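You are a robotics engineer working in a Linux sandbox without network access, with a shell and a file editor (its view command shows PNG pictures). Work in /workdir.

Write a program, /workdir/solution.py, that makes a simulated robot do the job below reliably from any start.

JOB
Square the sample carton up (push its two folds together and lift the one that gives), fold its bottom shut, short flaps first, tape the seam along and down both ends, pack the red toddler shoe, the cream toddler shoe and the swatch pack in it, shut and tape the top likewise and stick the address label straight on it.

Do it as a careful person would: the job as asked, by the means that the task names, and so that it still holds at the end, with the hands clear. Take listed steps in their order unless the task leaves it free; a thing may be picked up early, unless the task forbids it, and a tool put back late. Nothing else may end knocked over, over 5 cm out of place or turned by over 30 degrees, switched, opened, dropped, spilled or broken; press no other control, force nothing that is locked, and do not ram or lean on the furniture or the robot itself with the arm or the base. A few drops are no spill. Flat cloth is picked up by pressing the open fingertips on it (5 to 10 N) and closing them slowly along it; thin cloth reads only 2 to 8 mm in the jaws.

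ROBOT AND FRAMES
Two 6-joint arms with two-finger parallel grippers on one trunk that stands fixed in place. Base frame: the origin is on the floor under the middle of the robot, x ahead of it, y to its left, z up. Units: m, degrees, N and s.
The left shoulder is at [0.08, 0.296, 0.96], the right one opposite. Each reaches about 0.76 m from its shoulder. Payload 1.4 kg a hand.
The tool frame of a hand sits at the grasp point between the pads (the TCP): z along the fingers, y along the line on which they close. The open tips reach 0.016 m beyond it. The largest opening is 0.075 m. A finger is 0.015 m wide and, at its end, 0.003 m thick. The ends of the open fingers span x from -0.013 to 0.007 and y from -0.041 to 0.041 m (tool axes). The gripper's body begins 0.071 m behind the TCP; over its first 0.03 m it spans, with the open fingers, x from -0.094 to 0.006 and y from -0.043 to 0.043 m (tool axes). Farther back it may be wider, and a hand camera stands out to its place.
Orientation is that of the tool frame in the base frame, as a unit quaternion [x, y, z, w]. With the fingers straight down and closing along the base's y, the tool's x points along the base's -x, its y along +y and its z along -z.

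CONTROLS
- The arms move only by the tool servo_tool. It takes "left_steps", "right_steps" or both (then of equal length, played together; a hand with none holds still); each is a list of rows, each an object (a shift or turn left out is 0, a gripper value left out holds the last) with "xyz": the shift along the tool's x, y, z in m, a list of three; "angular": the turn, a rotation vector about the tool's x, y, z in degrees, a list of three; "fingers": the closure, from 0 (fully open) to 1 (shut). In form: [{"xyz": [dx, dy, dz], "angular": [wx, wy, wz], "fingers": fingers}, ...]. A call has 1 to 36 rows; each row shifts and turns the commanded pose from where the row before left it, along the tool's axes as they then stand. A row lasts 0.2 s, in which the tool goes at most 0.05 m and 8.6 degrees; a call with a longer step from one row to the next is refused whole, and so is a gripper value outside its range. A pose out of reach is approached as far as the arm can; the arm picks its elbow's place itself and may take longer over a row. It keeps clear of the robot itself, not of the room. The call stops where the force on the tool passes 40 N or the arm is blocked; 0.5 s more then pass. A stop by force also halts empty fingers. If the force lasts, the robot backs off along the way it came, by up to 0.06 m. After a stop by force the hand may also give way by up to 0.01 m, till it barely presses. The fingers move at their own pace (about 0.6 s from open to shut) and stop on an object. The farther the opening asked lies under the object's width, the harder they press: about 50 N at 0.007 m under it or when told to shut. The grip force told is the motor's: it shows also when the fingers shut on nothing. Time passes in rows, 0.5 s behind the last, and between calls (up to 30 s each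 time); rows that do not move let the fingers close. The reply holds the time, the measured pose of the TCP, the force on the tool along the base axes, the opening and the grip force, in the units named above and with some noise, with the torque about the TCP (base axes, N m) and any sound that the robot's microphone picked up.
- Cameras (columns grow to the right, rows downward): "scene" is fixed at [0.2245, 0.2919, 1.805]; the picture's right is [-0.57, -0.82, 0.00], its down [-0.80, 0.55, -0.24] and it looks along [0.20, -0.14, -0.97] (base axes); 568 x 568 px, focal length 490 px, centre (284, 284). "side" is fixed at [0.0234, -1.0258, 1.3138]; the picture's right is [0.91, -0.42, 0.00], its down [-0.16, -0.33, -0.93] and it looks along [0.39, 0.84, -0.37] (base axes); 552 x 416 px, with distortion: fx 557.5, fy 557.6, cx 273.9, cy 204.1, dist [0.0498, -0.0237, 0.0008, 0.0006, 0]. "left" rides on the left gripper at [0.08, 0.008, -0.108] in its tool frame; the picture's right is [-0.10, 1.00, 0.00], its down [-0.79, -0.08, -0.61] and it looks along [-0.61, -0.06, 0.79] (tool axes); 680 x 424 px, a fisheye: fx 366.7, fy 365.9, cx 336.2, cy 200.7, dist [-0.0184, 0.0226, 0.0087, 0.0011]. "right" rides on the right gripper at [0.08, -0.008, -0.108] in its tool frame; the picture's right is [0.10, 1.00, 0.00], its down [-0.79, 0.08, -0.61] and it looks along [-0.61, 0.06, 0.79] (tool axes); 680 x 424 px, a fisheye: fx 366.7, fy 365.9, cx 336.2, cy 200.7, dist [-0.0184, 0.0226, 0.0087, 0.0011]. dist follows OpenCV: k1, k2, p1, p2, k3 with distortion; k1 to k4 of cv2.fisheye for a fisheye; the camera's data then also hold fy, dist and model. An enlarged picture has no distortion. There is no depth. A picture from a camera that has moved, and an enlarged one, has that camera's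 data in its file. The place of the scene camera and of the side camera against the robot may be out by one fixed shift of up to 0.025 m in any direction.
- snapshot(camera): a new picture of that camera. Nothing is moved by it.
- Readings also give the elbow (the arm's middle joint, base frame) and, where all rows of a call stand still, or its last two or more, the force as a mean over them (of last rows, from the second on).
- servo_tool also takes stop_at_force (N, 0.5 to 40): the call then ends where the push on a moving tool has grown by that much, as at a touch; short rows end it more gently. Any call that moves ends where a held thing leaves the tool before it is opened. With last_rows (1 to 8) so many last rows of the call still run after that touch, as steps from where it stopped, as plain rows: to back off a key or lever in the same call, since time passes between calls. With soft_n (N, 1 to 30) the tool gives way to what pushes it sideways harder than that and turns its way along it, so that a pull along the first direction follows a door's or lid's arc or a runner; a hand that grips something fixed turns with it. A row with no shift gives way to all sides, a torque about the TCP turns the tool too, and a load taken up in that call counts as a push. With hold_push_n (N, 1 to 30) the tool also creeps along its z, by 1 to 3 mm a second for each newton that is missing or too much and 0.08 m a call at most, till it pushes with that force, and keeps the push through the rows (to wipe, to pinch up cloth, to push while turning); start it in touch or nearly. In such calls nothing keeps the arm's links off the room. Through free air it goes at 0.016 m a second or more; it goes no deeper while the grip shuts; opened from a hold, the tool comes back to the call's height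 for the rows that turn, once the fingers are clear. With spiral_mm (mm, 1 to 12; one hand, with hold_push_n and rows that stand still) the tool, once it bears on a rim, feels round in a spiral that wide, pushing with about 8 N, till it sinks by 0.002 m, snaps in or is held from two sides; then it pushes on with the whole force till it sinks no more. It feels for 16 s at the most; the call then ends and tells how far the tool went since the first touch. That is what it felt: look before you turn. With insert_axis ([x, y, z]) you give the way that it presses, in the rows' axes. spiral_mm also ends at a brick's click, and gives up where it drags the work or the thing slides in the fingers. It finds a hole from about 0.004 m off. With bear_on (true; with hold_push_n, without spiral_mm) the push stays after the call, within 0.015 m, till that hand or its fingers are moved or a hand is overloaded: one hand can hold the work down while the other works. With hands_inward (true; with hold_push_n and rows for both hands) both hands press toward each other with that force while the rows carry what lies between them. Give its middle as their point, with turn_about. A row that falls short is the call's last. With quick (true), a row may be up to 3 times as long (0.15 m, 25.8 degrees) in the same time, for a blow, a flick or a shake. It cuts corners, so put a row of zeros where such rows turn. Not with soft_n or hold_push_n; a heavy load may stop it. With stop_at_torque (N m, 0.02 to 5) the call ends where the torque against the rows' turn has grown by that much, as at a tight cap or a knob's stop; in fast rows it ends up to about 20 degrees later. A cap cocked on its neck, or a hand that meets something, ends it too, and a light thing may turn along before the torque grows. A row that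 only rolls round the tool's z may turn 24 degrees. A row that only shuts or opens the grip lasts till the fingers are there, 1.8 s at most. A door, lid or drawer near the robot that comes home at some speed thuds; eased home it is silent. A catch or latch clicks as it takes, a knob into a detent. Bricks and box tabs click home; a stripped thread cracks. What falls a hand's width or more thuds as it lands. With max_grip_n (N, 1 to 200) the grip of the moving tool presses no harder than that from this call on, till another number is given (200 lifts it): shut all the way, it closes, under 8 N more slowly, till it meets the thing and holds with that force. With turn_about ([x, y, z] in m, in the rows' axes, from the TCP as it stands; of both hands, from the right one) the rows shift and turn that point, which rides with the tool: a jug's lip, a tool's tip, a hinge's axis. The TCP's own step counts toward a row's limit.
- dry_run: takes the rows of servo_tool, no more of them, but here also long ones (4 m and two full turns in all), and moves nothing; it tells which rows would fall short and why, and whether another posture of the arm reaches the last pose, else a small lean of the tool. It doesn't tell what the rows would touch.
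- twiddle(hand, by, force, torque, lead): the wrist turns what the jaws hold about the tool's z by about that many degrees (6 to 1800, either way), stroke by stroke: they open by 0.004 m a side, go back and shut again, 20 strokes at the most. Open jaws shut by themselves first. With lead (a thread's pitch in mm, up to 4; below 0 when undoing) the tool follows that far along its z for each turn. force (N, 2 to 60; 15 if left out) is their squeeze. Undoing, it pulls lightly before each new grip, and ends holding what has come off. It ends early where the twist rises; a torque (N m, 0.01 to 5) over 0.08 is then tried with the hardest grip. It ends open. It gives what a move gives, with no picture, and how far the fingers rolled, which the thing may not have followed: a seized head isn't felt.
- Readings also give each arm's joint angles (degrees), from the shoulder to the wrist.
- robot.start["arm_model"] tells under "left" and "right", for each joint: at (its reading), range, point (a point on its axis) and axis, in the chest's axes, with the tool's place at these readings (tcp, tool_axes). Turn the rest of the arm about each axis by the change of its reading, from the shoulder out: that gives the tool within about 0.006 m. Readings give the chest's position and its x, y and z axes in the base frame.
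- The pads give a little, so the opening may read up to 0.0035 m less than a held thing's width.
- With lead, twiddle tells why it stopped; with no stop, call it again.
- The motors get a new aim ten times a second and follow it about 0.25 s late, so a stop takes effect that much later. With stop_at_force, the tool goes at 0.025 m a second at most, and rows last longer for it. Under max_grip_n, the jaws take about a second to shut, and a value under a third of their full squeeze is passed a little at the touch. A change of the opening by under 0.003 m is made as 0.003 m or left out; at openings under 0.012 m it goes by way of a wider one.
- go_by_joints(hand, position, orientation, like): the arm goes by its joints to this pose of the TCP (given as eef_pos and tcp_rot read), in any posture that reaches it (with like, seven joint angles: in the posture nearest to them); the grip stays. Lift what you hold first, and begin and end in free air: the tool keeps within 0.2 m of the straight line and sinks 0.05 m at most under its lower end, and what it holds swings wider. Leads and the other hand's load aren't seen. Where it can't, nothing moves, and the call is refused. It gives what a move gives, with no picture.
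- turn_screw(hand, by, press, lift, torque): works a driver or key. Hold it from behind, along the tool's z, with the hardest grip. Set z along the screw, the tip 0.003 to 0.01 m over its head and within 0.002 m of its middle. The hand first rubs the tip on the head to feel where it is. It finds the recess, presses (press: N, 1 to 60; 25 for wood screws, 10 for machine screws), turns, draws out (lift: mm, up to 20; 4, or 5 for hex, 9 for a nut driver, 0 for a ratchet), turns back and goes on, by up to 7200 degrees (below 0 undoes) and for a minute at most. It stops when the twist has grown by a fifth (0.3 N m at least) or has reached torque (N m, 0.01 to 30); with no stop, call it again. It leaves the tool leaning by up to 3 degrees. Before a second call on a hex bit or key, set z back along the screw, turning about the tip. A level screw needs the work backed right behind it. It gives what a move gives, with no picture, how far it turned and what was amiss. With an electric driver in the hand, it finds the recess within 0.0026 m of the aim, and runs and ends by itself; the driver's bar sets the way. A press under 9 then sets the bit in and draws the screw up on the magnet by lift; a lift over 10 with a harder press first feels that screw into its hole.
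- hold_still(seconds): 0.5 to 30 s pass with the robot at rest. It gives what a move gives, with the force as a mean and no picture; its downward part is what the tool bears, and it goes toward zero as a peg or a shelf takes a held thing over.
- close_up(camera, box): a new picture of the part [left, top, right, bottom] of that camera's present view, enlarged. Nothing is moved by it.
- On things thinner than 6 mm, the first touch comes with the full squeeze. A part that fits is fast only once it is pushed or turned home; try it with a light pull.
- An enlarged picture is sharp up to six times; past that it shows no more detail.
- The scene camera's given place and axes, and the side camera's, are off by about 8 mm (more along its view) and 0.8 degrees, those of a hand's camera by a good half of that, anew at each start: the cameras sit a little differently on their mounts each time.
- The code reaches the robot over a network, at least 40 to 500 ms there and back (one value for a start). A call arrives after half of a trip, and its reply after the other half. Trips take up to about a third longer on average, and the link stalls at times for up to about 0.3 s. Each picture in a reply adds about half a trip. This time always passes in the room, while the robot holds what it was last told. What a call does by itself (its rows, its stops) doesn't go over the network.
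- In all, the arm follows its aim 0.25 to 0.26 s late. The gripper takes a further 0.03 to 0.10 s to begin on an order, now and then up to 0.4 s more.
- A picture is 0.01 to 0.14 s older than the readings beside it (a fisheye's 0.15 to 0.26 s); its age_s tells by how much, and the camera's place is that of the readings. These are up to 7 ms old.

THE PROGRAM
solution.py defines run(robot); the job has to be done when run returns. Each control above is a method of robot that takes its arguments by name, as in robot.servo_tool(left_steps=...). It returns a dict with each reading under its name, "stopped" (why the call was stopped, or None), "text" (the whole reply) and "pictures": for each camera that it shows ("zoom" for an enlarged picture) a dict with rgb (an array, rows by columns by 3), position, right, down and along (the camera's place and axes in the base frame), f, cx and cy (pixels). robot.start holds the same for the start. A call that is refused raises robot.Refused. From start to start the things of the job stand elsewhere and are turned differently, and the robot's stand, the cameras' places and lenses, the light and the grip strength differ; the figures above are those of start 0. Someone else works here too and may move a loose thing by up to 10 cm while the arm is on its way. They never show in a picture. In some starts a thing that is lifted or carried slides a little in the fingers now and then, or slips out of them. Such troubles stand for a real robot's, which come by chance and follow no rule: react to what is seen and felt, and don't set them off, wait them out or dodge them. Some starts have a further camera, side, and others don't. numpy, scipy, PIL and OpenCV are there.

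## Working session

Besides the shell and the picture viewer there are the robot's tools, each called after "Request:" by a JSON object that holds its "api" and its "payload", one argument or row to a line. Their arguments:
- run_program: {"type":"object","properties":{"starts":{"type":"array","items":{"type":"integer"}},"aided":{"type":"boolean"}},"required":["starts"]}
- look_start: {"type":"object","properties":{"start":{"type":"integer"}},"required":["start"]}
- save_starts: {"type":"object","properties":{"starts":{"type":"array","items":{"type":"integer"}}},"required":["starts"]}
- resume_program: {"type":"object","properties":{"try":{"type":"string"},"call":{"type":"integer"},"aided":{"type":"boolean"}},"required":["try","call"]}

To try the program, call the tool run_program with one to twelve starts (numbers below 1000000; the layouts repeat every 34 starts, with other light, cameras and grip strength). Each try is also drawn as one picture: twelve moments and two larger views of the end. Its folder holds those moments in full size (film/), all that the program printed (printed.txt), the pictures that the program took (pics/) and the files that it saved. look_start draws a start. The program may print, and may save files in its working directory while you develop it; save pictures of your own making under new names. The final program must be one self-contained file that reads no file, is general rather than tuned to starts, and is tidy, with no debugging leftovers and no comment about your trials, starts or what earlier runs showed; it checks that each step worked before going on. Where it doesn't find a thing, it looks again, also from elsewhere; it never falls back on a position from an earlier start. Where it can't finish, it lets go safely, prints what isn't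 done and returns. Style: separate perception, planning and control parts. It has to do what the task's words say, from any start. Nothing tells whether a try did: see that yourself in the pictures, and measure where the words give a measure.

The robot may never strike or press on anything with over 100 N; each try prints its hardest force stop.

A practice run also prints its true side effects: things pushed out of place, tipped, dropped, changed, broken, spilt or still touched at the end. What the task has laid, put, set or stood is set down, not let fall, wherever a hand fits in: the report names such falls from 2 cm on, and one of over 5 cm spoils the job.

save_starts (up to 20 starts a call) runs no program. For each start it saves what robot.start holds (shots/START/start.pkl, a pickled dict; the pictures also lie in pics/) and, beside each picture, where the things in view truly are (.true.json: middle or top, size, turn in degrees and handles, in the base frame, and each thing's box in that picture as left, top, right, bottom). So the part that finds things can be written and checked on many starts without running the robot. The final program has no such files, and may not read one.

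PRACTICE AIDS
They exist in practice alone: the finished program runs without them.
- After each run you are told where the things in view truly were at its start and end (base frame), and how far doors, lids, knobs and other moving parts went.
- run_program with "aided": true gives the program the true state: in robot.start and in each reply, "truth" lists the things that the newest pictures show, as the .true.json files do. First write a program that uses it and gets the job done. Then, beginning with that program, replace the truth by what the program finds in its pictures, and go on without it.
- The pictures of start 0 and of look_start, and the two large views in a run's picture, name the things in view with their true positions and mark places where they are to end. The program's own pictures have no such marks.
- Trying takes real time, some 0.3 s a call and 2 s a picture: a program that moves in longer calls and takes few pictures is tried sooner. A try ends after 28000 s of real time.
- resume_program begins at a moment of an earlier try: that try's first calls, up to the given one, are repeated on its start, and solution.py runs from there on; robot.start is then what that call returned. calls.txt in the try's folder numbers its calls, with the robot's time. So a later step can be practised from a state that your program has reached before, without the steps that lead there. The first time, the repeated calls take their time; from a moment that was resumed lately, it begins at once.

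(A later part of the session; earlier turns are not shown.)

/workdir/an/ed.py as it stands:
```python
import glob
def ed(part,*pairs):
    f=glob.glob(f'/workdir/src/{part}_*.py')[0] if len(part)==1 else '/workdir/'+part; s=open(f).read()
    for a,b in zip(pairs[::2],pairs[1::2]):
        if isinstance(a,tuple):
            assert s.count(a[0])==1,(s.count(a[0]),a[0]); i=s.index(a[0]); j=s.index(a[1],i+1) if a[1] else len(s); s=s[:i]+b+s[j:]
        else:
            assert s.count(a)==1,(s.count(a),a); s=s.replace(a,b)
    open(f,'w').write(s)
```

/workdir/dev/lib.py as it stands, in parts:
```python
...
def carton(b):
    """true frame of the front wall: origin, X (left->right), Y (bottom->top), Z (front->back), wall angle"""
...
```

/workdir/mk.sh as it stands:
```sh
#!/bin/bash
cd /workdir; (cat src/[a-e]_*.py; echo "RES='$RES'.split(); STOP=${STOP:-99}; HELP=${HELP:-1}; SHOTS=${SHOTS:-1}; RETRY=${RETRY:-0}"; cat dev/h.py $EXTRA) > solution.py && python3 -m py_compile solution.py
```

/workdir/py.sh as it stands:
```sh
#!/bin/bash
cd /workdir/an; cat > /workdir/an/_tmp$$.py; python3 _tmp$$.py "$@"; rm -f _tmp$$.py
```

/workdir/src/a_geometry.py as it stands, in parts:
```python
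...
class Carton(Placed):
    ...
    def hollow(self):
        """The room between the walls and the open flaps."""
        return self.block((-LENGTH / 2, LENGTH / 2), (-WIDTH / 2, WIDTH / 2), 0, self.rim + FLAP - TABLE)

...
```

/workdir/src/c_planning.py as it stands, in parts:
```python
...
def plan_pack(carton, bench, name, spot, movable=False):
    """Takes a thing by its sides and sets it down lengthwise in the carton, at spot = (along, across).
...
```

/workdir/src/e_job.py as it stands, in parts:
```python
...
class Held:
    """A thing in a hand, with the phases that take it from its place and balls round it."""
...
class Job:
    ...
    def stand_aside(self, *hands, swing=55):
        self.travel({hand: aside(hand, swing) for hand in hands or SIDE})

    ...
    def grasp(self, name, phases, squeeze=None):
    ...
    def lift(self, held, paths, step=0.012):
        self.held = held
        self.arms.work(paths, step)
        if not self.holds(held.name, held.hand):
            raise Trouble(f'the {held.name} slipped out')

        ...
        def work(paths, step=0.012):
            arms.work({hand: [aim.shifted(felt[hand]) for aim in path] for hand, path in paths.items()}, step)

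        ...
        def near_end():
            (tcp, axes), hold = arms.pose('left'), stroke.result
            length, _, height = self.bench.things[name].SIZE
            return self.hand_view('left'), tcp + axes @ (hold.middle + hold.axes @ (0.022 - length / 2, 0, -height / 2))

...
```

```bash
cd /workdir && ./py.sh <<'E'
from ed import ed
ed('b',"    PASSES = ((40, 0.05), (20, 0.1), (8, 0.25), (3, 0.4), (1.5, 0.25))\n","","for scale, weight in self.PASSES:","for scale, weight in ((40, 0.05), (20, 0.1), (8, 0.25), (3, 0.4), (1.5, 0.25)):")
ed('c',"def plan_pack(carton, bench, name, spot, movable=False):","def plan_pack(carton, bench, name, spot, heelward, movable=False):",
"grip=bench.things[name].GRIPS, level=(0, 0, 25), inset=(0.004, 0.022, 0.024))\n                    for flip in (0, 180))","grip=np.subtract(bench.things[name].GRIPS, heelward), level=(0, 0, 25),\n                         inset=(0.004, 0.022, 0.024)) for flip in (0, 180))")
ed('e',"        self.label_bite = 0.011\n","        self.label_bite, self.heelward = 0.011, 0.0\n",
"name=name, spot=spot))","name=name, spot=spot, heelward=self.heelward * is_shoe))",
"        arms = self.arms\n        self.stand_aside(swing=95)\n        if self.carton.hollow()","        arms, is_shoe = self.arms, 'shoe' in name\n        self.stand_aside(swing=95)\n        if self.carton.hollow()",
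"""        self.grasp(name, phases)
        self.lift(Held(name, 'left', phases, stroke.load), phases['lift'])
        lifted = near_end() if 'shoe' in name else None""","""        try:
            self.grasp(name, phases)
        except Missed:
            self.heelward = min(self.heelward + 0.006, 0.012)
            raise
        self.lift(Held(name, 'left', phases, stroke.load), phases['lift'])
        lifted = near_end() if is_shoe else None""",
"""        self.held = None
        del self.bench.things[name]
        arms.work(phases['go'], 0.015)""","""        self.held, self.heelward = None, 0.0
        del self.bench.things[name]
        arms.work(phases['go'], 0.015)""")
E
grep -n "plan_pack" an/*.py | head; cd an; timeout 550 python3 fake.py 18 19 20 21 22 23 24 26 27 28 2>&1 | tail -12; cd ..; HELP=0 SHOTS=0 RETRY=1 ./mk.sh; cp -r src bak/src_c13a
```

```text
an/q1.py:14:for n,sp in (('swatch pack',(.068,0)),('red shoe',(-.04,.03)),('cream shoe',(-.04,-.03))): T(n,lambda:plan_pack(n,sp,c,bench))
an/q2.py:31:        c=prep(k[:3],plan_pack,c,k,sp).place; del bench.things[k]
18 cpu 30 calls 345 t 1210 9: [room -35 34] [room -35 35] [room -21 34]
19 cpu 28 calls 353 t 1227 
20 cpu 75 calls 352 t 1231 5: [room -35 59] [room -34 58] 9: [room -48 -3] [room -47 -3] [room -28 -3] 13: [strain 1.3] 15: [high lab 1.02]
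21 cpu 21 calls 326 t 1157 14: [room 22 -19] [room 22 -23] 15: [high lab 1.02]
22 cpu 32 calls 345 t 1208 
23 cpu 33 calls 338 t 1194 5: [room -29 84] [room -29 85] 9: [room -22 65] [room -22 67]
24 cpu 26 calls 344 t 1223 5: [room -25 38] [room -25 46]
26 cpu 46 calls 363 t 1271 
27 cpu 32 calls 364 t 1271 14: [room -2 -18] [room -2 -22]
28 cpu 73 calls 338 t 1209 14: [room 84 -5] 15: [strain 1.2] [high lab 1.06]
```

Request:
{"api": "run_program", "payload": {
  "starts": [86,87,88,89,90,91,92,94,95,96],
  "aided": true
}}

```text
start 86: the program ran to its end; ended at 2457 s after 1162 calls; force stops 0; side effects: none; picture: runs/060_start86/film.png
truly, at the start (base frame, m): sample carton middle [0.472, -0.052, 0.742], turned -94.0 degrees; toddler shoe middle [0.422, 0.257, 0.762], turned -2.0 degrees; sample carton inside top [0.428, -0.049, 0.828], turned -94.0 degrees; toddler shoe middle [0.508, 0.386, 0.763], turned 136.0 degrees; swatch pack middle [0.637, 0.3, 0.752], turned -94.0 degrees; address label middle [0.413, -0.439, 0.815], turned -94.0 degrees; label feeder middle [0.439, -0.441, 0.777], turned -94.0 degrees; red tape gun middle [0.498, 0.135, 0.769], turned 6.0 degrees; sample carton right bottom flap middle [0.37, -0.251, 0.745], turned to -0.0 degrees (shut 90.0, open 0.0); sample carton left bottom flap middle [0.385, -0.011, 0.749], turned to 0.0 degrees (shut 90.0, open 0.0); sample carton back bottom flap middle [0.368, -0.216, 0.752], turned to 0.0 degrees (shut 90.0, open 0.0); sample carton front bottom flap middle [0.379, -0.046, 0.742], turned to 0.0 degrees (shut 90.0, open 0.0); sample carton left wall middle [0.475, -0.017, 0.749], turned to 2.0 degrees (shut 90.0, open 0.0); sample carton right wall middle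 [0.459, -0.257, 0.745], turned to 2.0 degrees (shut 90.0, open 0.0); sample carton back wall middle [0.462, -0.222, 0.752], turned to 178.0 degrees (shut 90.0, open 0.0); sample carton left top flap middle [0.564, -0.023, 0.749], turned to 0.0 degrees (shut 90.0, open 0.0)
truly, at the end (base frame, m): sample carton middle [0.512, -0.178, 0.792], turned -113.0 degrees; toddler shoe middle [0.447, -0.195, 0.768], turned -115.0 degrees; sample carton inside top [0.432, -0.143, 0.748], turned -113.0 degrees; toddler shoe middle [0.396, -0.158, 0.768], turned 58.0 degrees; swatch pack middle [0.467, -0.067, 0.76], turned -113.0 degrees; address label middle [0.413, -0.439, 0.815], turned -94.0 degrees; label feeder middle [0.439, -0.441, 0.777], turned -94.0 degrees; sample carton right top flap middle [0.403, -0.214, 0.839], turned to 90.0 degrees (shut 90.0, open 0.0); red tape gun middle [0.506, 0.051, 0.786], turned 10.0 degrees; sample carton right wall middle [0.385, -0.253, 0.792], turned to 91.3 degrees (shut 90.0, open 0.0); sample carton front top flap middle [0.472, -0.161, 0.843], turned to 90.2 degrees (shut 90.0, open 0.0); sample carton left wall middle [0.481, -0.03, 0.792], turned to 91.3 degrees (shut 90.0, open 0.0); sample carton left top flap middle [0.463, -0.069, 0.839], turned to 90.0 degrees (shut 90.0, open 0.0); sample carton right bottom flap middle [0.403, -0.214, 0.745], turned to 89.7 degrees (shut 90.0, open 0.0); sample carton back top flap middle [0.394, -0.122, 0.843], turned to 90.3 degrees (shut 90.0, open 0.0); sample carton front bottom flap middle [0.472, -0.161, 0.742], turned to 90.0 degrees (shut 90.0, open 0.0)
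truly, parts that move: sample carton right bottom flap turns from 90 (shut) to 0 (open) degrees: -0 at the start, -0 to 164.1 on the way, 89.7 at the end; sample carton left bottom flap turns from 90 (shut) to 0 (open) degrees: 0 at the start, 0 to 153 on the way, 89.7 at the end; sample carton back bottom flap turns from 90 (shut) to 0 (open) degrees: 0 at the start, -6.2 to 90.4 on the way, 90 at the end; sample carton front bottom flap turns from 90 (shut) to 0 (open) degrees: 0 at the start, 0 to 90.6 on the way, 90 at the end; sample carton left wall turns from 90 (shut) to 0 (open) degrees: 2 at the start, 2 to 135 on the way, 91.3 at the end; sample carton right wall turns from 90 (shut) to 0 (open) degrees: 2 at the start, 2 to 135 on the way, 91.3 at the end; sample carton back wall turns from 90 (shut) to 0 (open) degrees: 178 at the start, 45 to 178 on the way, 88.7 at the end; sample carton left top flap turns from 90 (shut) to 0 (open) degrees: 0 at the start, -1.5 to 115.3 on the way, 90 at the end
Trying again: the fingers do not get round the swatch pack.
Trying again: what the fingers held has left them.
Trying again: the fingers missed the red shoe.
Trying again: the fingers missed the red shoe.
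Trying again: what the fingers held has left them.
Trying again: the gun is nowhere to be seen.
Trying again: the gun is nowhere to be seen.
Trying again: the gun is nowhere to be seen.
Trying again: the gun is nowhere to be seen.
Trying again: the gun is nowhere to be seen.
Trying again: the gun is nowhere to be seen.
Trying again: the gun is nowhere to be seen.
Trying again: the gun is nowhere to be seen.
Trying again: the gun is nowhere to be seen.
Trying again: the gun is nowhere to be seen.
Trying again: the gun is nowhere to be seen.
FAILED 14 tape the top Trouble('the gun is nowhere to be seen')

start 87: the program ran to its end; ended at 1440 s after 547 calls; force stops 0; side effects: none; picture: runs/060_start87/film.png
truly, at the start (base frame, m): toddler shoe middle [0.409, 0.349, 0.762], turned 2.0 degrees; sample carton inside top [0.442, 0.053, 0.828], turned -116.0 degrees; toddler shoe middle [0.435, 0.478, 0.763], turned -149.0 degrees; swatch pack middle [0.58, 0.446, 0.752], turned 51.0 degrees; address label middle [0.394, -0.405, 0.815], turned -66.0 degrees; sample carton back bottom flap middle [0.324, -0.079, 0.752], turned to 0.0 degrees (shut 90.0, open 0.0); sample carton right bottom flap middle [0.312, -0.112, 0.745], turned to -0.0 degrees (shut 90.0, open 0.0); sample carton back wall middle [0.408, -0.12, 0.752], turned to 178.0 degrees (shut 90.0, open 0.0); sample carton front bottom flap middle [0.397, 0.074, 0.742], turned to 0.0 degrees (shut 90.0, open 0.0); red tape gun middle [0.474, 0.221, 0.769], turned 6.0 degrees; sample carton left bottom flap middle [0.416, 0.104, 0.749], turned to 0.0 degrees (shut 90.0, open 0.0); sample carton back top flap middle [0.493, -0.16, 0.752], turned to 0.0 degrees (shut 90.0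, open 0.0); sample carton left wall middle [0.497, 0.065, 0.749], turned to 2.0 degrees (shut 90.0, open 0.0); sample carton front top flap middle [0.566, -0.007, 0.742], turned to 0.0 degrees (shut 90.0, open 0.0); sample carton left top flap middle [0.578, 0.026, 0.749], turned to 0.0 degrees (shut 90.0, open 0.0); label feeder middle [0.418, -0.394, 0.777], turned -66.0 degrees
truly, at the end (base frame, m): sample carton middle [0.301, -0.203, 0.792], turned 108.0 degrees; toddler shoe middle [0.337, -0.148, 0.768], turned 111.0 degrees; sample carton inside top [0.383, -0.176, 0.748], turned 108.0 degrees; toddler shoe middle [0.403, -0.129, 0.768], turned -82.0 degrees; swatch pack middle [0.405, -0.251, 0.76], turned -69.0 degrees; address label middle [0.347, -0.184, 0.845], turned 12.0 degrees; label feeder middle [0.418, -0.394, 0.777], turned -66.0 degrees; cream jar middle [0.3, -0.753, 0.763], turned -91.0 degrees; sample carton left top flap middle [0.406, -0.248, 0.839], turned to 89.9 degrees (shut 90.0, open 0.0); sample carton left wall middle [0.421, -0.289, 0.792], turned to 88.2 degrees (shut 90.0, open 0.0); sample carton front top flap middle [0.342, -0.19, 0.843], turned to 90.2 degrees (shut 90.0, open 0.0); buffing brush middle [0.376, -0.79, 0.761], turned -87.0 degrees; cream jar middle [0.298, -0.833, 0.763], turned -91.0 degrees; sample carton left bottom flap middle [0.406, -0.248, 0.745], turned to 89.7 degrees (shut 90.0, open 0.0)
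truly, parts that move: sample carton back bottom flap turns from 90 (shut) to 0 (open) degrees: 0 at the start, -4.1 to 90.5 on the way, 90 at the end; sample carton right bottom flap turns from 90 (shut) to 0 (open) degrees: -0 at the start, -0 to 157.6 on the way, 89.7 at the end; sample carton back wall turns from 90 (shut) to 0 (open) degrees: 178 at the start, 45 to 178 on the way, 91.8 at the end; sample carton front bottom flap turns from 90 (shut) to 0 (open) degrees: 0 at the start, 0 to 90.6 on the way, 90 at the end; sample carton left bottom flap turns from 90 (shut) to 0 (open) degrees: 0 at the start, 0 to 160.9 on the way, 89.7 at the end; sample carton back top flap turns from 90 (shut) to 0 (open) degrees: 0 at the start, -2.5 to 90.3 on the way, 90.2 at the end; sample carton left wall turns from 90 (shut) to 0 (open) degrees: 2 at the start, 2 to 135 on the way, 88.2 at the end; sample carton front top flap turns from 90 (shut) to 0 (open) degrees: 0 at the start, 0 to 90.3 on the way, 90.2 at the end
Trying again: the fingers do not get round the swatch pack.
done 1439.3

start 88: the program ran to its end; ended at 857 s after 314 calls; force stops 0; side effects: none; picture: runs/060_start88/film.png
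truly, at the start (base frame, m): toddler shoe middle [0.519, 0.391, 0.762], turned 7.0 degrees; sample carton inside top [0.47, -0.066, 0.828], turned -85.0 degrees; toddler shoe middle [0.484, 0.291, 0.763], turned -10.0 degrees; swatch pack middle [0.63, 0.283, 0.752], turned -14.0 degrees; address label middle [0.343, -0.423, 0.815], turned -115.0 degrees; sample carton front bottom flap middle [0.421, -0.07, 0.742], turned to 0.0 degrees (shut 90.0, open 0.0); sample carton left bottom flap middle [0.422, -0.035, 0.749], turned to 0.0 degrees (shut 90.0, open 0.0); sample carton back bottom flap middle [0.437, -0.239, 0.752], turned to 0.0 degrees (shut 90.0, open 0.0); sample carton right bottom flap middle [0.444, -0.274, 0.745], turned to -0.0 degrees (shut 90.0, open 0.0); sample carton left wall middle [0.511, -0.026, 0.749], turned to 2.0 degrees (shut 90.0, open 0.0); sample carton back wall middle [0.53, -0.231, 0.752], turned to 178.0 degrees (shut 90.0, open 0.0); label feeder middle [0.366, -0.434, 0.777], turned -115.0 degrees; sample carton left top flap middle [0.601, -0.018, 0.749], turned to 0.0 degrees (shut 90.0, open 0.0); sample carton front top flap middle [0.608, -0.053, 0.742], turned to 0.0 degrees (shut 90.0, open 0.0); sample carton back top flap middle [0.623, -0.222, 0.752], turned to -0.0 degrees (shut 90.0, open 0.0); sample carton right top flap middle [0.623, -0.257, 0.745], turned to -0.0 degrees (shut 90.0, open 0.0)
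truly, at the end (base frame, m): sample carton middle [0.507, -0.149, 0.876], turned 76.0 degrees; toddler shoe middle [0.519, 0.391, 0.762], turned 7.0 degrees; sample carton inside top [0.423, -0.128, 0.921], turned 76.0 degrees; toddler shoe middle [0.484, 0.291, 0.763], turned -10.0 degrees; swatch pack middle [0.63, 0.283, 0.752], turned -14.0 degrees; address label middle [0.343, -0.423, 0.815], turned -115.0 degrees; sample carton left bottom flap middle [0.403, -0.207, 0.915], turned to 101.4 degrees (shut 90.0, open 0.0); sample carton right wall middle [0.452, -0.011, 0.876], turned to 90.7 degrees (shut 90.0, open 0.0); sample carton right top flap middle [0.452, -0.011, 0.787], turned to -0.0 degrees (shut 90.0, open 0.0); sample carton left wall middle [0.394, -0.248, 0.876], turned to 90.7 degrees (shut 90.0, open 0.0); red tape gun middle [0.532, 0.105, 0.769], turned 8.0 degrees; sample carton back bottom flap middle [0.38, -0.12, 0.927], turned to 90.8 degrees (shut 90.0, open 0.0); sample carton front bottom flap middle [0.466, -0.139, 0.927], turned to 90.6 degrees (shut 90.0, open 0.0); sample carton right bottom flap middle [0.442, -0.053, 0.918], turned to 96.6 degrees (shut 90.0, open 0.0); sample carton back wall middle [0.338, -0.11, 0.876], turned to 89.3 degrees (shut 90.0, open 0.0); sample carton left top flap middle [0.394, -0.248, 0.787], turned to 0.0 degrees (shut 90.0, open 0.0)
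truly, parts that move: sample carton front bottom flap turns from 90 (shut) to 0 (open) degrees: 0 at the start, 0 to 90.6 on the way, 90.6 at the end; sample carton left bottom flap turns from 90 (shut) to 0 (open) degrees: 0 at the start, 0 to 166.4 on the way, 101.4 at the end; sample carton back bottom flap turns from 90 (shut) to 0 (open) degrees: 0 at the start, -8.3 to 90.8 on the way, 90.8 at the end; sample carton right bottom flap turns from 90 (shut) to 0 (open) degrees: -0 at the start, -0 to 152.7 on the way, 96.6 at the end; sample carton left wall turns from 90 (shut) to 0 (open) degrees: 2 at the start, 2 to 135 on the way, 90.7 at the end; sample carton back wall turns from 90 (shut) to 0 (open) degrees: 178 at the start, 45 to 178 on the way, 89.3 at the end; sample carton left top flap turns from 90 (shut) to 0 (open) degrees: 0 at the start, 0 to 0 on the way, 0 at the end; sample carton front top flap turns from 90 (shut) to 0 (open) degrees: 0 at the start, 0 to 7.5 on the way, 5.5 at the end
Trying again: the tape does not cover the seam.
Trying again: the tape does not cover the seam.
Trying again: the tape does not cover the seam.
FAILED 5 tape the bottom Trouble('the tape does not cover the seam')

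start 89: the program ran to its end; ended at 199 s after 83 calls; force stops 0; side effects: parcel is still touched; parcel back is still touched; picture: runs/060_start89/film.png
truly, at the start (base frame, m): toddler shoe middle [0.367, 0.402, 0.762], turned 19.0 degrees; sample carton inside top [0.397, 0.058, 0.828], turned -103.0 degrees; toddler shoe middle [0.38, 0.571, 0.763], turned -112.0 degrees; swatch pack middle [0.517, 0.483, 0.752], turned 26.0 degrees; address label middle [0.536, -0.287, 0.815], turned -110.0 degrees; sample carton back bottom flap middle [0.311, -0.097, 0.752], turned to 0.0 degrees (shut 90.0, open 0.0); sample carton front bottom flap middle [0.349, 0.068, 0.742], turned to 0.0 degrees (shut 90.0, open 0.0); sample carton left bottom flap middle [0.36, 0.102, 0.749], turned to 0.0 degrees (shut 90.0, open 0.0); sample carton right bottom flap middle [0.307, -0.132, 0.745], turned to -0.0 degrees (shut 90.0, open 0.0); sample carton back wall middle [0.403, -0.118, 0.752], turned to 178.0 degrees (shut 90.0, open 0.0); sample carton left wall middle [0.448, 0.082, 0.749], turned to 2.0 degrees (shut 90.0, open 0.0); sample carton right wall middle [0.395, -0.152, 0.745], turned to 2.0 degrees (shut 90.0, open 0.0); red tape gun middle [0.44, 0.264, 0.769], turned 19.0 degrees; sample carton back top flap middle [0.494, -0.139, 0.752], turned to 0.0 degrees (shut 90.0, open 0.0); sample carton front top flap middle [0.532, 0.027, 0.742], turned to 0.0 degrees (shut 90.0, open 0.0); sample carton left top flap middle [0.536, 0.062, 0.749], turned to 0.0 degrees (shut 90.0, open 0.0)
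truly, at the end (base frame, m): sample carton middle [0.456, 0.01, 0.744], turned -109.0 degrees; toddler shoe middle [0.367, 0.402, 0.762], turned 19.0 degrees; sample carton inside top [0.414, 0.023, 0.83], turned -109.0 degrees; toddler shoe middle [0.38, 0.571, 0.763], turned -112.0 degrees; swatch pack middle [0.517, 0.483, 0.752], turned 26.0 degrees; address label middle [0.536, -0.287, 0.815], turned -110.0 degrees; sample carton right wall middle [0.389, -0.184, 0.747], turned to 4.6 degrees (shut 90.0, open 0.0); sample carton left wall middle [0.468, 0.043, 0.755], turned to 4.6 degrees (shut 90.0, open 0.0); sample carton right bottom flap middle [0.304, -0.154, 0.747], turned to 0.1 degrees (shut 90.0, open 0.0); sample carton back wall middle [0.4, -0.151, 0.759], turned to 175.4 degrees (shut 90.0, open 0.0); sample carton left bottom flap middle [0.383, 0.073, 0.755], turned to -0.1 degrees (shut 90.0, open 0.0); sample carton left top flap middle [0.553, 0.013, 0.756], turned to -1.3 degrees (shut 90.0, open 0.0); sample carton right top flap middle [0.474, -0.213, 0.747], turned to -0.2 degrees (shut 90.0, open 0.0); red tape gun middle [0.44, 0.264, 0.769], turned 19.0 degrees; sample carton back bottom flap middle [0.312, -0.12, 0.759], turned to -0.0 degrees (shut 90.0, open 0.0); sample carton front bottom flap middle [0.368, 0.041, 0.744], turned to 0.5 degrees (shut 90.0, open 0.0)
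truly, parts that move: sample carton back bottom flap turns from 90 (shut) to 0 (open) degrees: 0 at the start, 0 to 0 on the way, -0 at the end; sample carton front bottom flap turns from 90 (shut) to 0 (open) degrees: 0 at the start, 0 to 0.7 on the way, 0.5 at the end; sample carton left bottom flap turns from 90 (shut) to 0 (open) degrees: 0 at the start, -0.1 to 0 on the way, -0.1 at the end; sample carton right bottom flap turns from 90 (shut) to 0 (open) degrees: -0 at the start, -0 to 0.1 on the way, 0.1 at the end; sample carton back wall turns from 90 (shut) to 0 (open) degrees: 178 at the start, 157.5 to 178 on the way, 175.4 at the end; sample carton left wall turns from 90 (shut) to 0 (open) degrees: 2 at the start, 2 to 22.5 on the way, 4.6 at the end; sample carton right wall turns from 90 (shut) to 0 (open) degrees: 2 at the start, 2 to 22.5 on the way, 4.6 at the end; sample carton back top flap turns from 90 (shut) to 0 (open) degrees: 0 at the start, 0 to 0.8 on the way, 0.8 at the end
Trying again: the fold did not give.
Trying again: the fold did not give.
Trying again: the fold did not give.
FAILED 1 square the carton up Trouble('the fold did not give')

start 90: the program ran to its end; ended at 1377 s after 512 calls; force stops 0; side effects: none; picture: runs/060_start90/film.png
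truly, at the start (base frame, m): sample carton middle [0.378, -0.087, 0.742], turned -97.0 degrees; toddler shoe middle [0.331, 0.417, 0.762], turned -54.0 degrees; sample carton inside top [0.334, -0.082, 0.828], turned -97.0 degrees; toddler shoe middle [0.516, 0.446, 0.763], turned 161.0 degrees; swatch pack middle [0.542, 0.315, 0.752], turned -171.0 degrees; address label middle [0.417, -0.453, 0.815], turned -122.0 degrees; sample carton front bottom flap middle [0.285, -0.076, 0.742], turned to 0.0 degrees (shut 90.0, open 0.0); sample carton left bottom flap middle [0.293, -0.042, 0.749], turned to 0.0 degrees (shut 90.0, open 0.0); sample carton left wall middle [0.382, -0.052, 0.749], turned to 2.0 degrees (shut 90.0, open 0.0); sample carton back bottom flap middle [0.265, -0.245, 0.752], turned to 0.0 degrees (shut 90.0, open 0.0); sample carton back wall middle [0.358, -0.256, 0.752], turned to 178.0 degrees (shut 90.0, open 0.0); red tape gun middle [0.466, 0.155, 0.769], turned -3.0 degrees; sample carton left top flap middle [0.472, -0.063, 0.749], turned to 0.0 degrees (shut 90.0, open 0.0); sample carton front top flap middle [0.471, -0.099, 0.742], turned to 0.0 degrees (shut 90.0, open 0.0); sample carton right bottom flap middle [0.264, -0.28, 0.745], turned to -0.0 degrees (shut 90.0, open 0.0); sample carton right wall middle [0.354, -0.291, 0.745], turned to 2.0 degrees (shut 90.0, open 0.0)
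truly, at the end (base frame, m): sample carton middle [0.333, -0.121, 0.792], turned 62.0 degrees; toddler shoe middle [0.403, -0.114, 0.768], turned -112.0 degrees; sample carton inside top [0.409, -0.162, 0.748], turned 62.0 degrees; toddler shoe middle [0.454, -0.141, 0.768], turned -128.0 degrees; swatch pack middle [0.373, -0.234, 0.76], turned 62.0 degrees; address label middle [0.373, -0.144, 0.845], turned -26.0 degrees; label feeder middle [0.439, -0.467, 0.777], turned -122.0 degrees; sample carton left wall middle [0.352, -0.27, 0.792], turned to 90.0 degrees (shut 90.0, open 0.0); sample carton left top flap middle [0.372, -0.232, 0.839], turned to 89.9 degrees (shut 90.0, open 0.0); cream jar middle [0.194, -0.813, 0.763], turned -95.0 degrees; buffing brush middle [0.268, -0.854, 0.761], turned -91.0 degrees; sample carton left bottom flap middle [0.372, -0.232, 0.745], turned to 89.7 degrees (shut 90.0, open 0.0); sample carton front top flap middle [0.371, -0.141, 0.843], turned to 90.2 degrees (shut 90.0, open 0.0)
truly, parts that move: sample carton front bottom flap turns from 90 (shut) to 0 (open) degrees: 0 at the start, 0 to 90.8 on the way, 90 at the end; sample carton left bottom flap turns from 90 (shut) to 0 (open) degrees: 0 at the start, 0 to 154.6 on the way, 89.7 at the end; sample carton left wall turns from 90 (shut) to 0 (open) degrees: 2 at the start, 2 to 135 on the way, 90 at the end; sample carton back bottom flap turns from 90 (shut) to 0 (open) degrees: 0 at the start, -5.9 to 90.7 on the way, 90 at the end; sample carton back wall turns from 90 (shut) to 0 (open) degrees: 178 at the start, 45 to 178 on the way, 90 at the end; sample carton left top flap turns from 90 (shut) to 0 (open) degrees: 0 at the start, -1 to 114.8 on the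 way, 89.9 at the end; sample carton front top flap turns from 90 (shut) to 0 (open) degrees: 0 at the start, -0.2 to 90.3 on the way, 90.2 at the end; sample carton right bottom flap turns from 90 (shut) to 0 (open) degrees: -0 at the start, -0 to 162.6 on the way, 89.7 at the end
Trying again: the fold did not give.
done 1376.6

start 91: the program ran to its end; ended at 1523 s after 537 calls; force stops 0; side effects: none; picture: runs/060_start91/film.png
truly, at the start (base frame, m): sample carton middle [0.458, -0.035, 0.742], turned -90.0 degrees; toddler shoe middle [0.386, 0.269, 0.762], turned 2.0 degrees; sample carton inside top [0.414, -0.035, 0.828], turned -90.0 degrees; toddler shoe middle [0.358, 0.425, 0.763], turned -87.0 degrees; swatch pack middle [0.521, 0.392, 0.752], turned -117.0 degrees; address label middle [0.426, -0.425, 0.815], turned -90.0 degrees; red tape gun middle [0.471, 0.154, 0.769], turned 10.0 degrees; label feeder middle [0.452, -0.425, 0.777], turned -90.0 degrees; sample carton left bottom flap middle [0.368, -0.001, 0.749], turned to 0.0 degrees (shut 90.0, open 0.0); sample carton left wall middle [0.458, 0.0, 0.749], turned to 2.0 degrees (shut 90.0, open 0.0); sample carton front bottom flap middle [0.364, -0.036, 0.742], turned to 0.0 degrees (shut 90.0, open 0.0); sample carton right bottom flap middle [0.37, -0.241, 0.745], turned to -0.0 degrees (shut 90.0, open 0.0); sample carton back bottom flap middle [0.365, -0.206, 0.752], turned to 0.0 degrees (shut 90.0, open 0.0); sample carton left top flap middle [0.548, 0.001, 0.749], turned to 0.0 degrees (shut 90.0, open 0.0); sample carton right wall middle [0.459, -0.24, 0.745], turned to 2.0 degrees (shut 90.0, open 0.0); sample carton back wall middle [0.459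, -0.205, 0.752], turned to 178.0 degrees (shut 90.0, open 0.0)
truly, at the end (base frame, m): sample carton middle [0.328, -0.118, 0.792], turned 68.0 degrees; toddler shoe middle [0.392, -0.092, 0.768], turned 72.0 degrees; sample carton inside top [0.409, -0.15, 0.748], turned 68.0 degrees; toddler shoe middle [0.457, -0.12, 0.768], turned -108.0 degrees; swatch pack middle [0.379, -0.225, 0.76], turned 70.0 degrees; address label middle [0.375, -0.145, 0.845], turned -21.0 degrees; label feeder middle [0.452, -0.425, 0.777], turned -90.0 degrees; sample carton left wall middle [0.364, -0.263, 0.792], turned to 89.6 degrees (shut 90.0, open 0.0); sample carton left top flap middle [0.38, -0.223, 0.839], turned to 89.9 degrees (shut 90.0, open 0.0); cream jar middle [0.331, -0.821, 0.763], turned -90.0 degrees
truly, parts that move: sample carton left bottom flap turns from 90 (shut) to 0 (open) degrees: 0 at the start, 0 to 155.3 on the way, 89.7 at the end; sample carton left wall turns from 90 (shut) to 0 (open) degrees: 2 at the start, 2 to 135 on the way, 89.6 at the end; sample carton front bottom flap turns from 90 (shut) to 0 (open) degrees: 0 at the start, 0 to 90.9 on the way, 90 at the end; sample carton right bottom flap turns from 90 (shut) to 0 (open) degrees: -0 at the start, -0 to 162.8 on the way, 89.7 at the end; sample carton back bottom flap turns from 90 (shut) to 0 (open) degrees: 0 at the start, -4 to 90.8 on the way, 90 at the end; sample carton left top flap turns from 90 (shut) to 0 (open) degrees: 0 at the start, -0.7 to 115.3 on the way, 89.9 at the end; sample carton right wall turns from 90 (shut) to 0 (open) degrees: 2 at the start, 2 to 135 on the way, 89.6 at the end; sample carton back wall turns from 90 (shut) to 0 (open) degrees: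 178 at the start, 45 to 178 on the way, 90.4 at the end
done 1522.3

start 92: the program ran to its end; ended at 1283 s after 476 calls; force stops 0; side effects: none; picture: runs/060_start92/film.png
truly, at the start (base frame, m): toddler shoe middle [0.399, 0.356, 0.762], turned 9.0 degrees; sample carton inside top [0.46, 0.056, 0.828], turned -83.0 degrees; toddler shoe middle [0.345, 0.504, 0.763], turned -35.0 degrees; swatch pack middle [0.511, 0.423, 0.752], turned 116.0 degrees; address label middle [0.516, -0.33, 0.815], turned -83.0 degrees; label feeder middle [0.542, -0.327, 0.777], turned -83.0 degrees; sample carton right bottom flap middle [0.44, -0.153, 0.745], turned to -0.0 degrees (shut 90.0, open 0.0); sample carton back bottom flap middle [0.432, -0.118, 0.752], turned to 0.0 degrees (shut 90.0, open 0.0); sample carton back wall middle [0.525, -0.107, 0.752], turned to 178.0 degrees (shut 90.0, open 0.0); cream jar middle [0.466, -0.733, 0.763], turned -83.0 degrees
truly, at the end (base frame, m): sample carton middle [0.592, -0.048, 0.792], turned -49.0 degrees; toddler shoe middle [0.573, -0.113, 0.768], turned -53.0 degrees; toddler shoe middle [0.524, -0.16, 0.768], turned 137.0 degrees; swatch pack middle [0.475, -0.048, 0.76], turned -49.0 degrees; address label middle [0.516, -0.33, 0.815], turned -83.0 degrees; sample carton right top flap middle [0.579, -0.164, 0.839], turned to 90.0 degrees (shut 90.0, open 0.0); sample carton left wall middle [0.446, -0.014, 0.792], turned to 90.1 degrees (shut 90.0, open 0.0); sample carton right wall middle [0.607, -0.197, 0.792], turned to 90.1 degrees (shut 90.0, open 0.0); sample carton left top flap middle [0.474, -0.047, 0.839], turned to 90.0 degrees (shut 90.0, open 0.0); sample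 carton left bottom flap middle [0.474, -0.047, 0.745], turned to 89.8 degrees (shut 90.0, open 0.0); sample carton right bottom flap middle [0.579, -0.164, 0.745], turned to 89.8 degrees (shut 90.0, open 0.0); label feeder middle [0.542, -0.327, 0.777], turned -83.0 degrees; sample carton back top flap middle [0.494, -0.134, 0.843], turned to 90.2 degrees (shut 90.0, open 0.0); sample carton front top flap middle [0.559, -0.077, 0.843], turned to 90.2 degrees (shut 90.0, open 0.0); sample carton back wall middle [0.461, -0.163, 0.792], turned to 89.9 degrees (shut 90.0, open 0.0); sample carton back bottom flap middle [0.494, -0.134, 0.742], turned to 90.0 degrees (shut 90.0, open 0.0)
truly, parts that move: sample carton right bottom flap turns from 90 (shut) to 0 (open) degrees: -0 at the start, -0 to 163.3 on the way, 89.8 at the end; sample carton back bottom flap turns from 90 (shut) to 0 (open) degrees: 0 at the start, -7.2 to 90.7 on the way, 90 at the end; sample carton back wall turns from 90 (shut) to 0 (open) degrees: 178 at the start, 45 to 178 on the way, 89.9 at the end; sample carton left bottom flap turns from 90 (shut) to 0 (open) degrees: 0 at the start, 0 to 153.9 on the way, 89.8 at the end; sample carton front bottom flap turns from 90 (shut) to 0 (open) degrees: 0 at the start, 0 to 90.8 on the way, 90 at the end; sample carton left wall turns from 90 (shut) to 0 (open) degrees: 2 at the start, 2 to 135 on the way, 90.1 at the end; sample carton left top flap turns from 90 (shut) to 0 (open) degrees: 0 at the start, -1.9 to 113.7 on the way, 90 at the end; sample carton front top flap turns from 90 (shut) to 0 (open) degrees: 0 at the start, 0 to 90.3 on the way, 90.2 at the end
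FAILED 14 tape the top Trouble('the carton does not turn round')

start 94: the program ran to its end; ended at 1835 s after 668 calls; force stops 0; side effects: none; picture: runs/060_start94/film.png
truly, at the start (base frame, m): toddler shoe middle [0.341, 0.263, 0.762], turned -6.0 degrees; sample carton inside top [0.356, -0.049, 0.828], turned -109.0 degrees; toddler shoe middle [0.379, 0.355, 0.763], turned 152.0 degrees; swatch pack middle [0.582, 0.318, 0.752], turned -162.0 degrees; address label middle [0.399, -0.448, 0.815], turned -100.0 degrees; sample carton back bottom flap middle [0.254, -0.194, 0.752], turned to 0.0 degrees (shut 90.0, open 0.0); sample carton front bottom flap middle [0.309, -0.033, 0.742], turned to 0.0 degrees (shut 90.0, open 0.0); sample carton back wall middle [0.342, -0.224, 0.752], turned to 178.0 degrees (shut 90.0, open 0.0); sample carton left bottom flap middle [0.325, -0.001, 0.749], turned to 0.0 degrees (shut 90.0, open 0.0); sample carton left wall middle [0.409, -0.031, 0.749], turned to 2.0 degrees (shut 90.0, open 0.0); sample carton right bottom flap middle [0.246, -0.228, 0.745], turned to -0.0 degrees (shut 90.0, open 0.0); sample carton right wall middle [0.331, -0.258, 0.745], turned to 2.0 degrees (shut 90.0, open 0.0); sample carton back top flap middle [0.431, -0.255, 0.752], turned to 0.0 degrees (shut 90.0, open 0.0); sample carton front top flap middle [0.487, -0.094, 0.742], turned to 0.0 degrees (shut 90.0, open 0.0); sample carton left top flap middle [0.494, -0.06, 0.749], turned to 0.0 degrees (shut 90.0, open 0.0); sample carton right top flap middle [0.416, -0.287, 0.745], turned to -0.0 degrees (shut 90.0, open 0.0)
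truly, at the end (base frame, m): sample carton middle [0.314, -0.121, 0.792], turned 65.0 degrees; toddler shoe middle [0.377, -0.11, 0.768], turned 62.0 degrees; sample carton inside top [0.392, -0.157, 0.748], turned 65.0 degrees; toddler shoe middle [0.436, -0.139, 0.768], turned -115.0 degrees; swatch pack middle [0.359, -0.231, 0.76], turned 67.0 degrees; address label middle [0.351, -0.137, 0.845], turned -24.0 degrees; label feeder middle [0.425, -0.452, 0.777], turned -100.0 degrees; sample carton left wall middle [0.342, -0.267, 0.792], turned to 89.0 degrees (shut 90.0, open 0.0); sample carton left top flap middle [0.359, -0.227, 0.839], turned to 89.9 degrees (shut 90.0, open 0.0); cream jar middle [0.169, -0.818, 0.763], turned -97.0 degrees; sample carton left bottom flap middle [0.359, -0.227, 0.745], turned to 89.7 degrees (shut 90.0, open 0.0); buffing brush middle [0.242, -0.862, 0.761], turned -93.0 degrees
truly, parts that move: sample carton back bottom flap turns from 90 (shut) to 0 (open) degrees: 0 at the start, -8.3 to 90.6 on the way, 90 at the end; sample carton front bottom flap turns from 90 (shut) to 0 (open) degrees: 0 at the start, -0.9 to 90.7 on the way, 90 at the end; sample carton back wall turns from 90 (shut) to 0 (open) degrees: 178 at the start, 45 to 178 on the way, 91 at the end; sample carton left bottom flap turns from 90 (shut) to 0 (open) degrees: 0 at the start, 0 to 148.6 on the way, 89.7 at the end; sample carton left wall turns from 90 (shut) to 0 (open) degrees: 2 at the start, 2 to 135 on the way, 89 at the end; sample carton right bottom flap turns from 90 (shut) to 0 (open) degrees: -0 at the start, -0 to 159 on the way, 89.7 at the end; sample carton right wall turns from 90 (shut) to 0 (open) degrees: 2 at the start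, 2 to 135 on the way, 89 at the end; sample carton back top flap turns from 90 (shut) to 0 (open) degrees: 0 at the start, -1.6 to 90.3 on the way, 90.1 at the end
Trying again: the tape does not run down the end.
Trying again: what the fingers held has left them.
Trying again: what the fingers held has left them.
Trying again: what the fingers held has left them.
done 1834.4

start 95: the program ran to its end; ended at 1510 s after 547 calls; force stops 0; side effects: none; picture: runs/060_start95/film.png
truly, at the start (base frame, m): sample carton middle [0.443, 0.054, 0.742], turned -80.0 degrees; toddler shoe middle [0.359, 0.35, 0.762], turned 5.0 degrees; sample carton inside top [0.399, 0.047, 0.828], turned -80.0 degrees; toddler shoe middle [0.312, 0.502, 0.763], turned 77.0 degrees; swatch pack middle [0.59, 0.419, 0.752], turned -163.0 degrees; address label middle [0.479, -0.322, 0.815], turned -87.0 degrees; red tape gun middle [0.448, 0.237, 0.769], turned 13.0 degrees; label feeder middle [0.505, -0.321, 0.777], turned -87.0 degrees; sample carton left wall middle [0.437, 0.089, 0.749], turned to 2.0 degrees (shut 90.0, open 0.0); sample carton left bottom flap middle [0.349, 0.073, 0.749], turned to 0.0 degrees (shut 90.0, open 0.0); sample carton back bottom flap middle [0.381, -0.129, 0.752], turned to 0.0 degrees (shut 90.0, open 0.0); sample carton left top flap middle [0.526, 0.105, 0.749], turned to 0.0 degrees (shut 90.0, open 0.0); sample carton front bottom flap middle [0.351, 0.038, 0.742], turned to 0.0 degrees (shut 90.0, open 0.0); sample carton front top flap middle [0.536, 0.071, 0.742], turned to 0.0 degrees (shut 90.0, open 0.0); sample carton back wall middle [0.473, -0.113, 0.752], turned to 178.0 degrees (shut 90.0, open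 0.0); cream jar middle [0.346, -0.742, 0.763], turned -87.0 degrees
truly, at the end (base frame, m): sample carton middle [0.379, -0.065, 0.792], turned 65.0 degrees; toddler shoe middle [0.442, -0.051, 0.768], turned 59.0 degrees; sample carton inside top [0.458, -0.101, 0.748], turned 65.0 degrees; toddler shoe middle [0.501, -0.076, 0.769], turned 61.0 degrees; swatch pack middle [0.431, -0.164, 0.76], turned 64.0 degrees; address label middle [0.427, -0.094, 0.845], turned -24.0 degrees; cream jar middle [0.346, -0.742, 0.763], turned -87.0 degrees; sample carton left wall middle [0.407, -0.213, 0.792], turned to 90.6 degrees (shut 90.0, open 0.0); cream jar middle [0.349, -0.822, 0.763], turned -87.0 degrees
truly, parts that move: sample carton left wall turns from 90 (shut) to 0 (open) degrees: 2 at the start, 2 to 135 on the way, 90.6 at the end; sample carton left bottom flap turns from 90 (shut) to 0 (open) degrees: 0 at the start, 0 to 164.6 on the way, 89.7 at the end; sample carton back bottom flap turns from 90 (shut) to 0 (open) degrees: 0 at the start, -4.7 to 90.7 on the way, 90 at the end; sample carton left top flap turns from 90 (shut) to 0 (open) degrees: 0 at the start, -0.8 to 115.1 on the way, 89.9 at the end; sample carton front bottom flap turns from 90 (shut) to 0 (open) degrees: 0 at the start, 0 to 90.6 on the way, 90 at the end; sample carton front top flap turns from 90 (shut) to 0 (open) degrees: 0 at the start, 0 to 90.3 on the way, 90.1 at the end; sample carton back wall turns from 90 (shut) to 0 (open) degrees: 178 at the start, 45 to 178 on the way, 89.4 at the end; sample carton back top flap turns from 90 (shut) to 0 (open) degrees: 0 at the start, -3.5 to 90.3 on the way, 90.2 at the end
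Trying again: what the fingers held has left them.
done 1508.8

start 96: the program ran to its end; ended at 1530 s after 576 calls; force stops 0; side effects: none; picture: runs/060_start96/film.png
truly, at the start (base frame, m): toddler shoe middle [0.365, 0.424, 0.762], turned -171.0 degrees; sample carton inside top [0.454, 0.072, 0.828], turned -84.0 degrees; toddler shoe middle [0.415, 0.541, 0.763], turned -136.0 degrees; swatch pack middle [0.571, 0.497, 0.752], turned -94.0 degrees; address label middle [0.352, -0.316, 0.815], turned -72.0 degrees; label feeder middle [0.377, -0.308, 0.777], turned -72.0 degrees; sample carton right bottom flap middle [0.432, -0.137, 0.745], turned to -0.0 degrees (shut 90.0, open 0.0); sample carton back bottom flap middle [0.424, -0.103, 0.752], turned to 0.0 degrees (shut 90.0, open 0.0); cream jar middle [0.353, -0.706, 0.763], turned -86.0 degrees; red tape gun middle [0.439, 0.264, 0.769], turned 16.0 degrees; sample carton back wall middle [0.518, -0.092, 0.752], turned to 178.0 degrees (shut 90.0, open 0.0); buffing brush middle [0.432, -0.736, 0.761], turned -82.0 degrees
truly, at the end (base frame, m): sample carton middle [0.407, -0.056, 0.792], turned 73.0 degrees; toddler shoe middle [0.464, -0.042, 0.768], turned -112.0 degrees; sample carton inside top [0.49, -0.082, 0.748], turned 73.0 degrees; toddler shoe middle [0.528, -0.048, 0.768], turned -110.0 degrees; swatch pack middle [0.474, -0.161, 0.76], turned 74.0 degrees; address label middle [0.444, -0.075, 0.845], turned -19.0 degrees; cream jar middle [0.353, -0.706, 0.763], turned -86.0 degrees; label feeder middle [0.378, -0.307, 0.777], turned -72.0 degrees; cream jar middle [0.359, -0.786, 0.763], turned -86.0 degrees; buffing brush middle [0.432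, -0.736, 0.761], turned -82.0 degrees
truly, parts that move: sample carton right bottom flap turns from 90 (shut) to 0 (open) degrees: -0 at the start, -0 to 160.3 on the way, 89.7 at the end; sample carton back bottom flap turns from 90 (shut) to 0 (open) degrees: 0 at the start, -6.3 to 90.7 on the way, 90 at the end; sample carton back wall turns from 90 (shut) to 0 (open) degrees: 178 at the start, 45 to 178 on the way, 90.5 at the end; sample carton left bottom flap turns from 90 (shut) to 0 (open) degrees: 0 at the start, 0 to 158.9 on the way, 89.7 at the end; sample carton front bottom flap turns from 90 (shut) to 0 (open) degrees: 0 at the start, -1.5 to 90.8 on the way, 90 at the end; sample carton left wall turns from 90 (shut) to 0 (open) degrees: 2 at the start, 2 to 135 on the way, 89.5 at the end; sample carton left top flap turns from 90 (shut) to 0 (open) degrees: 0 at the start, -0.6 to 114.3 on the way, 89.9 at the end; sample carton front top flap turns from 90 (shut) to 0 (open) degrees: 0 at the start, -5.7 to 90.3 on the way, 90.1 at the end
Trying again: a long flap stands up again.
Trying again: the fingers do not get round the swatch pack.
Trying again: what the fingers held has left them.
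done 1529.5
```

```bash
cd /workdir; cat sq.sh v.sh; ./sq.sh 060 89 40
```

```text
#!/bin/bash
sed -n '/=== 1 /,/=== 2 /p' /workdir/runs/$1_start$2/trace.txt | grep -E '^ *[0-9]+ +[0-9]+s square|!!' | sed -E 's/^ *([0-9]+) +[0-9]+s square */\1 /; s/ b:.*//; s/ +/ /g; s/ t-?[0-9]+//' | head -${3:-20}
#!/bin/bash
# v.sh RUN START STEP [exclude regex] : compact trace of one step
sed -n "/=== $3 /,/=== $(($3+1)) /p" /workdir/runs/$1_start$2/trace.txt | grep -Ev "pic |settle|follow|come\.|===${4:+|$4}" | sed -E 's/ b:[-0-9,]*//g; s/ +[0-9]+s / /; s/ t-?[0-9]+ w[0-9]+//; s/fold\.//; s/ +/ /g; s/ 79[123]\]/]/; s/tape_left_half/T/; s/lay_strip/L/; s/take2\.//' | awk '{k=""; if(match($0,/ c\[[^]]*\] h-?[0-9]*/)){k=substr($0,RSTART,RLENGTH); if(k==p) $0=substr($0,1,RSTART-1) substr($0,RSTART+RLENGTH); p=k} if(match($0,/ t:[-0-9,]*/)){k=substr($0,RSTART,RLENGTH); if(k==q) $0=substr($0,1,RSTART-1) substr($0,RSTART+RLENGTH); q=k} print}' | cut -c1-${W:-100}
39 l[6 -2 1]f2 r[6 3 -2]f2 c[422 -35 747] h-102 w2
40 l[6 5 1]f6 r[6 2 -2]f6 c[420 -44 747] h-102 w2
41 l[6 2 0]f10 r[1 -3 -1]f10 c[422 -43 757] h-101 w2
42 l[5 9 -2]f25 r[-4 -8 -4]f25 c[424 -42 759] h-101 w10
43 l[1 2 -4]f12 r[0 6 9]f12 c[427 -35 783] h-102 w22
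44 l[-6 -1 -3] r[9 0 0] c[423 -43 748] h-104 w2
!! Trying again: the fold did not give.
52 l[7 1 1]f2 r[5 -1 -2]f2 c[424 -44 748] h-104 w2
53 l[8 5 1]f6 r[5 3 -3]f6 c[421 -53 748] h-104 w2
54 l[6 2 -1]f10 r[-5 -3 -2]f10 c[425 -52 759] h-103 w10
55 l[6 9 -2]f25 r[-7 -9 -7]f25 c[425 -52 762] h-103 w12
56 l[-4 4 -5]f12 r[-2 6 10]f12 c[432 -46 784] h-104 w22
57 l[-7 -2 -2] r[6 0 0] c[426 -53 748] h-106 w3
!! Trying again: the fold did not give.
64 l[5 -2 1]f2 r[7 1 -2]f2 c[426 -54 750] h-106 w3
65 l[7 6 1]f6 r[8 3 -2]f6 c[423 -67 749] h-106 w3
66 l[5 3 -1]f10 r[-4 -3 -3]f10 c[427 -66 760] h-105 w11
67 l[5 11 -3]f25 r[-6 -8 -7]f25 c[428 -65 763] h-105 w12
68 l[0 2 -6]f12 r[-1 6 10]f12 c[432 -58 785] h-106 w21
69 l[-5 -2 -4] r[7 -2 0] c[427 -65 749] h-107 w3
!! Trying again: the fold did not give.
77 l[5 1 1]f2 r[5 0 -2]f2 c[428 -65 750] h-107 w4
78 l[3 3 1]f6 r[4 -1 -2]f6 c[426 -72 750] h-107 w4
79 l[3 3 0]f10 r[-5 -4 -3]f10 c[430 -71 761] h-106 w11
80 l[3 10 -1]f25 r[-9 -8 -7]f25 c[431 -71 763] h-106 w13
81 l[0 2 -2]f12 r[-1 7 8]f12 c[432 -64 786] h-107 w21
82 l[-7 -2 0] r[7 -2 0] c[428 -70 751] h-109 w4
!! FAILED 1 square the carton up Trouble('the fold did not give')
```

```bash
cd /workdir && ./py.sh <<'E'
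import glob,re,numpy as np
for f in sorted(glob.glob('/workdir/runs/05[789]_*/trace.txt')+glob.glob('/workdir/runs/06*/trace.txt')):
    o=[]; 
    for l in open(f):
        m=re.match(r' *\d+ +\d+s square +l\[(.*?)\]f(\d+) r\[(.*?)\]f\d+ c\[.*? (\d+)\] h(\S+) t\S+ w(\d+)',l)
        if not m or m[2] not in('10','25','12'): continue
        a=np.radians(float(m[5])); L,R=[np.array(m[k].split(),float) for k in (1,3)]; c=(L-R)@[np.cos(a),np.sin(a),0]
        o.append('%s%+d(w%s)'%('| ' if m[2]=='10' else '',c,m[6])+(' z%d,%d'%(L[2],R[2]) if m[2]=='12' else ''))
    print(f.split('/')[3].replace('_start',':'),*o)
E
```

```text
057:77 | -4(w2) -4(w32) z-2,-4
057:78 | -2(w2) +12(w2) z-2,0
057:79 | -3(w2) +11(w2) z-1,5
057:80 | -2(w2) -3(w31) z-1,-3
058:79 | -3(w2)
059:77 | -3(w2) -18(w10) -6(w31) z-3,-3
059:78 | -2(w2) -13(w12) -3(w33) z-2,-4
059:79 | -4(w2) -15(w12) -4(w31) z-4,-1
059:80 | -3(w2) -14(w12) -6(w33) z-1,-6
059:81 | -3(w2) -13(w11) -4(w33) z-2,-7
059:82 | -4(w2) -15(w11) -2(w31) z-3,-2 | -4(w9) -14(w11) -2(w30) z-2,-1
059:84 | -4(w2) -15(w11) -3(w30) z-2,0
059:85 | -3(w2) -17(w11) -4(w32) z-2,-6
060:86 | -2(w2) -15(w11) -5(w32) z-1,-3
060:87 | -4(w2) -12(w9) -3(w31) z-1,-3
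060:88 | -4(w2) -16(w11) -3(w30) z-1,1
060:89 | -5(w2) -18(w10) +3(w22) z-4,9 | -7(w10) -20(w12) +2(w22) z-5,10 | -8(w11) -21(w12) +3(w21) z-6,10 | -8(w11) -20(w13) +4(w21) z-2,8
060:90 | -21(w2) -32(w2) -8(w2) z-4,0 | -3(w2) -14(w11) -5(w32) z-2,-4
060:91 | -3(w2) -15(w11) -3(w31) z0,-2
060:92 | -2(w2) -16(w11) -4(w31) z-3,-4
060:94 | -3(w2) -13(w11) -3(w32) z-3,-3
060:95 | -3(w2) -13(w13) -5(w34) z-1,-10
060:96 | -2(w2) -16(w11) -2(w30) z-3,-1
```

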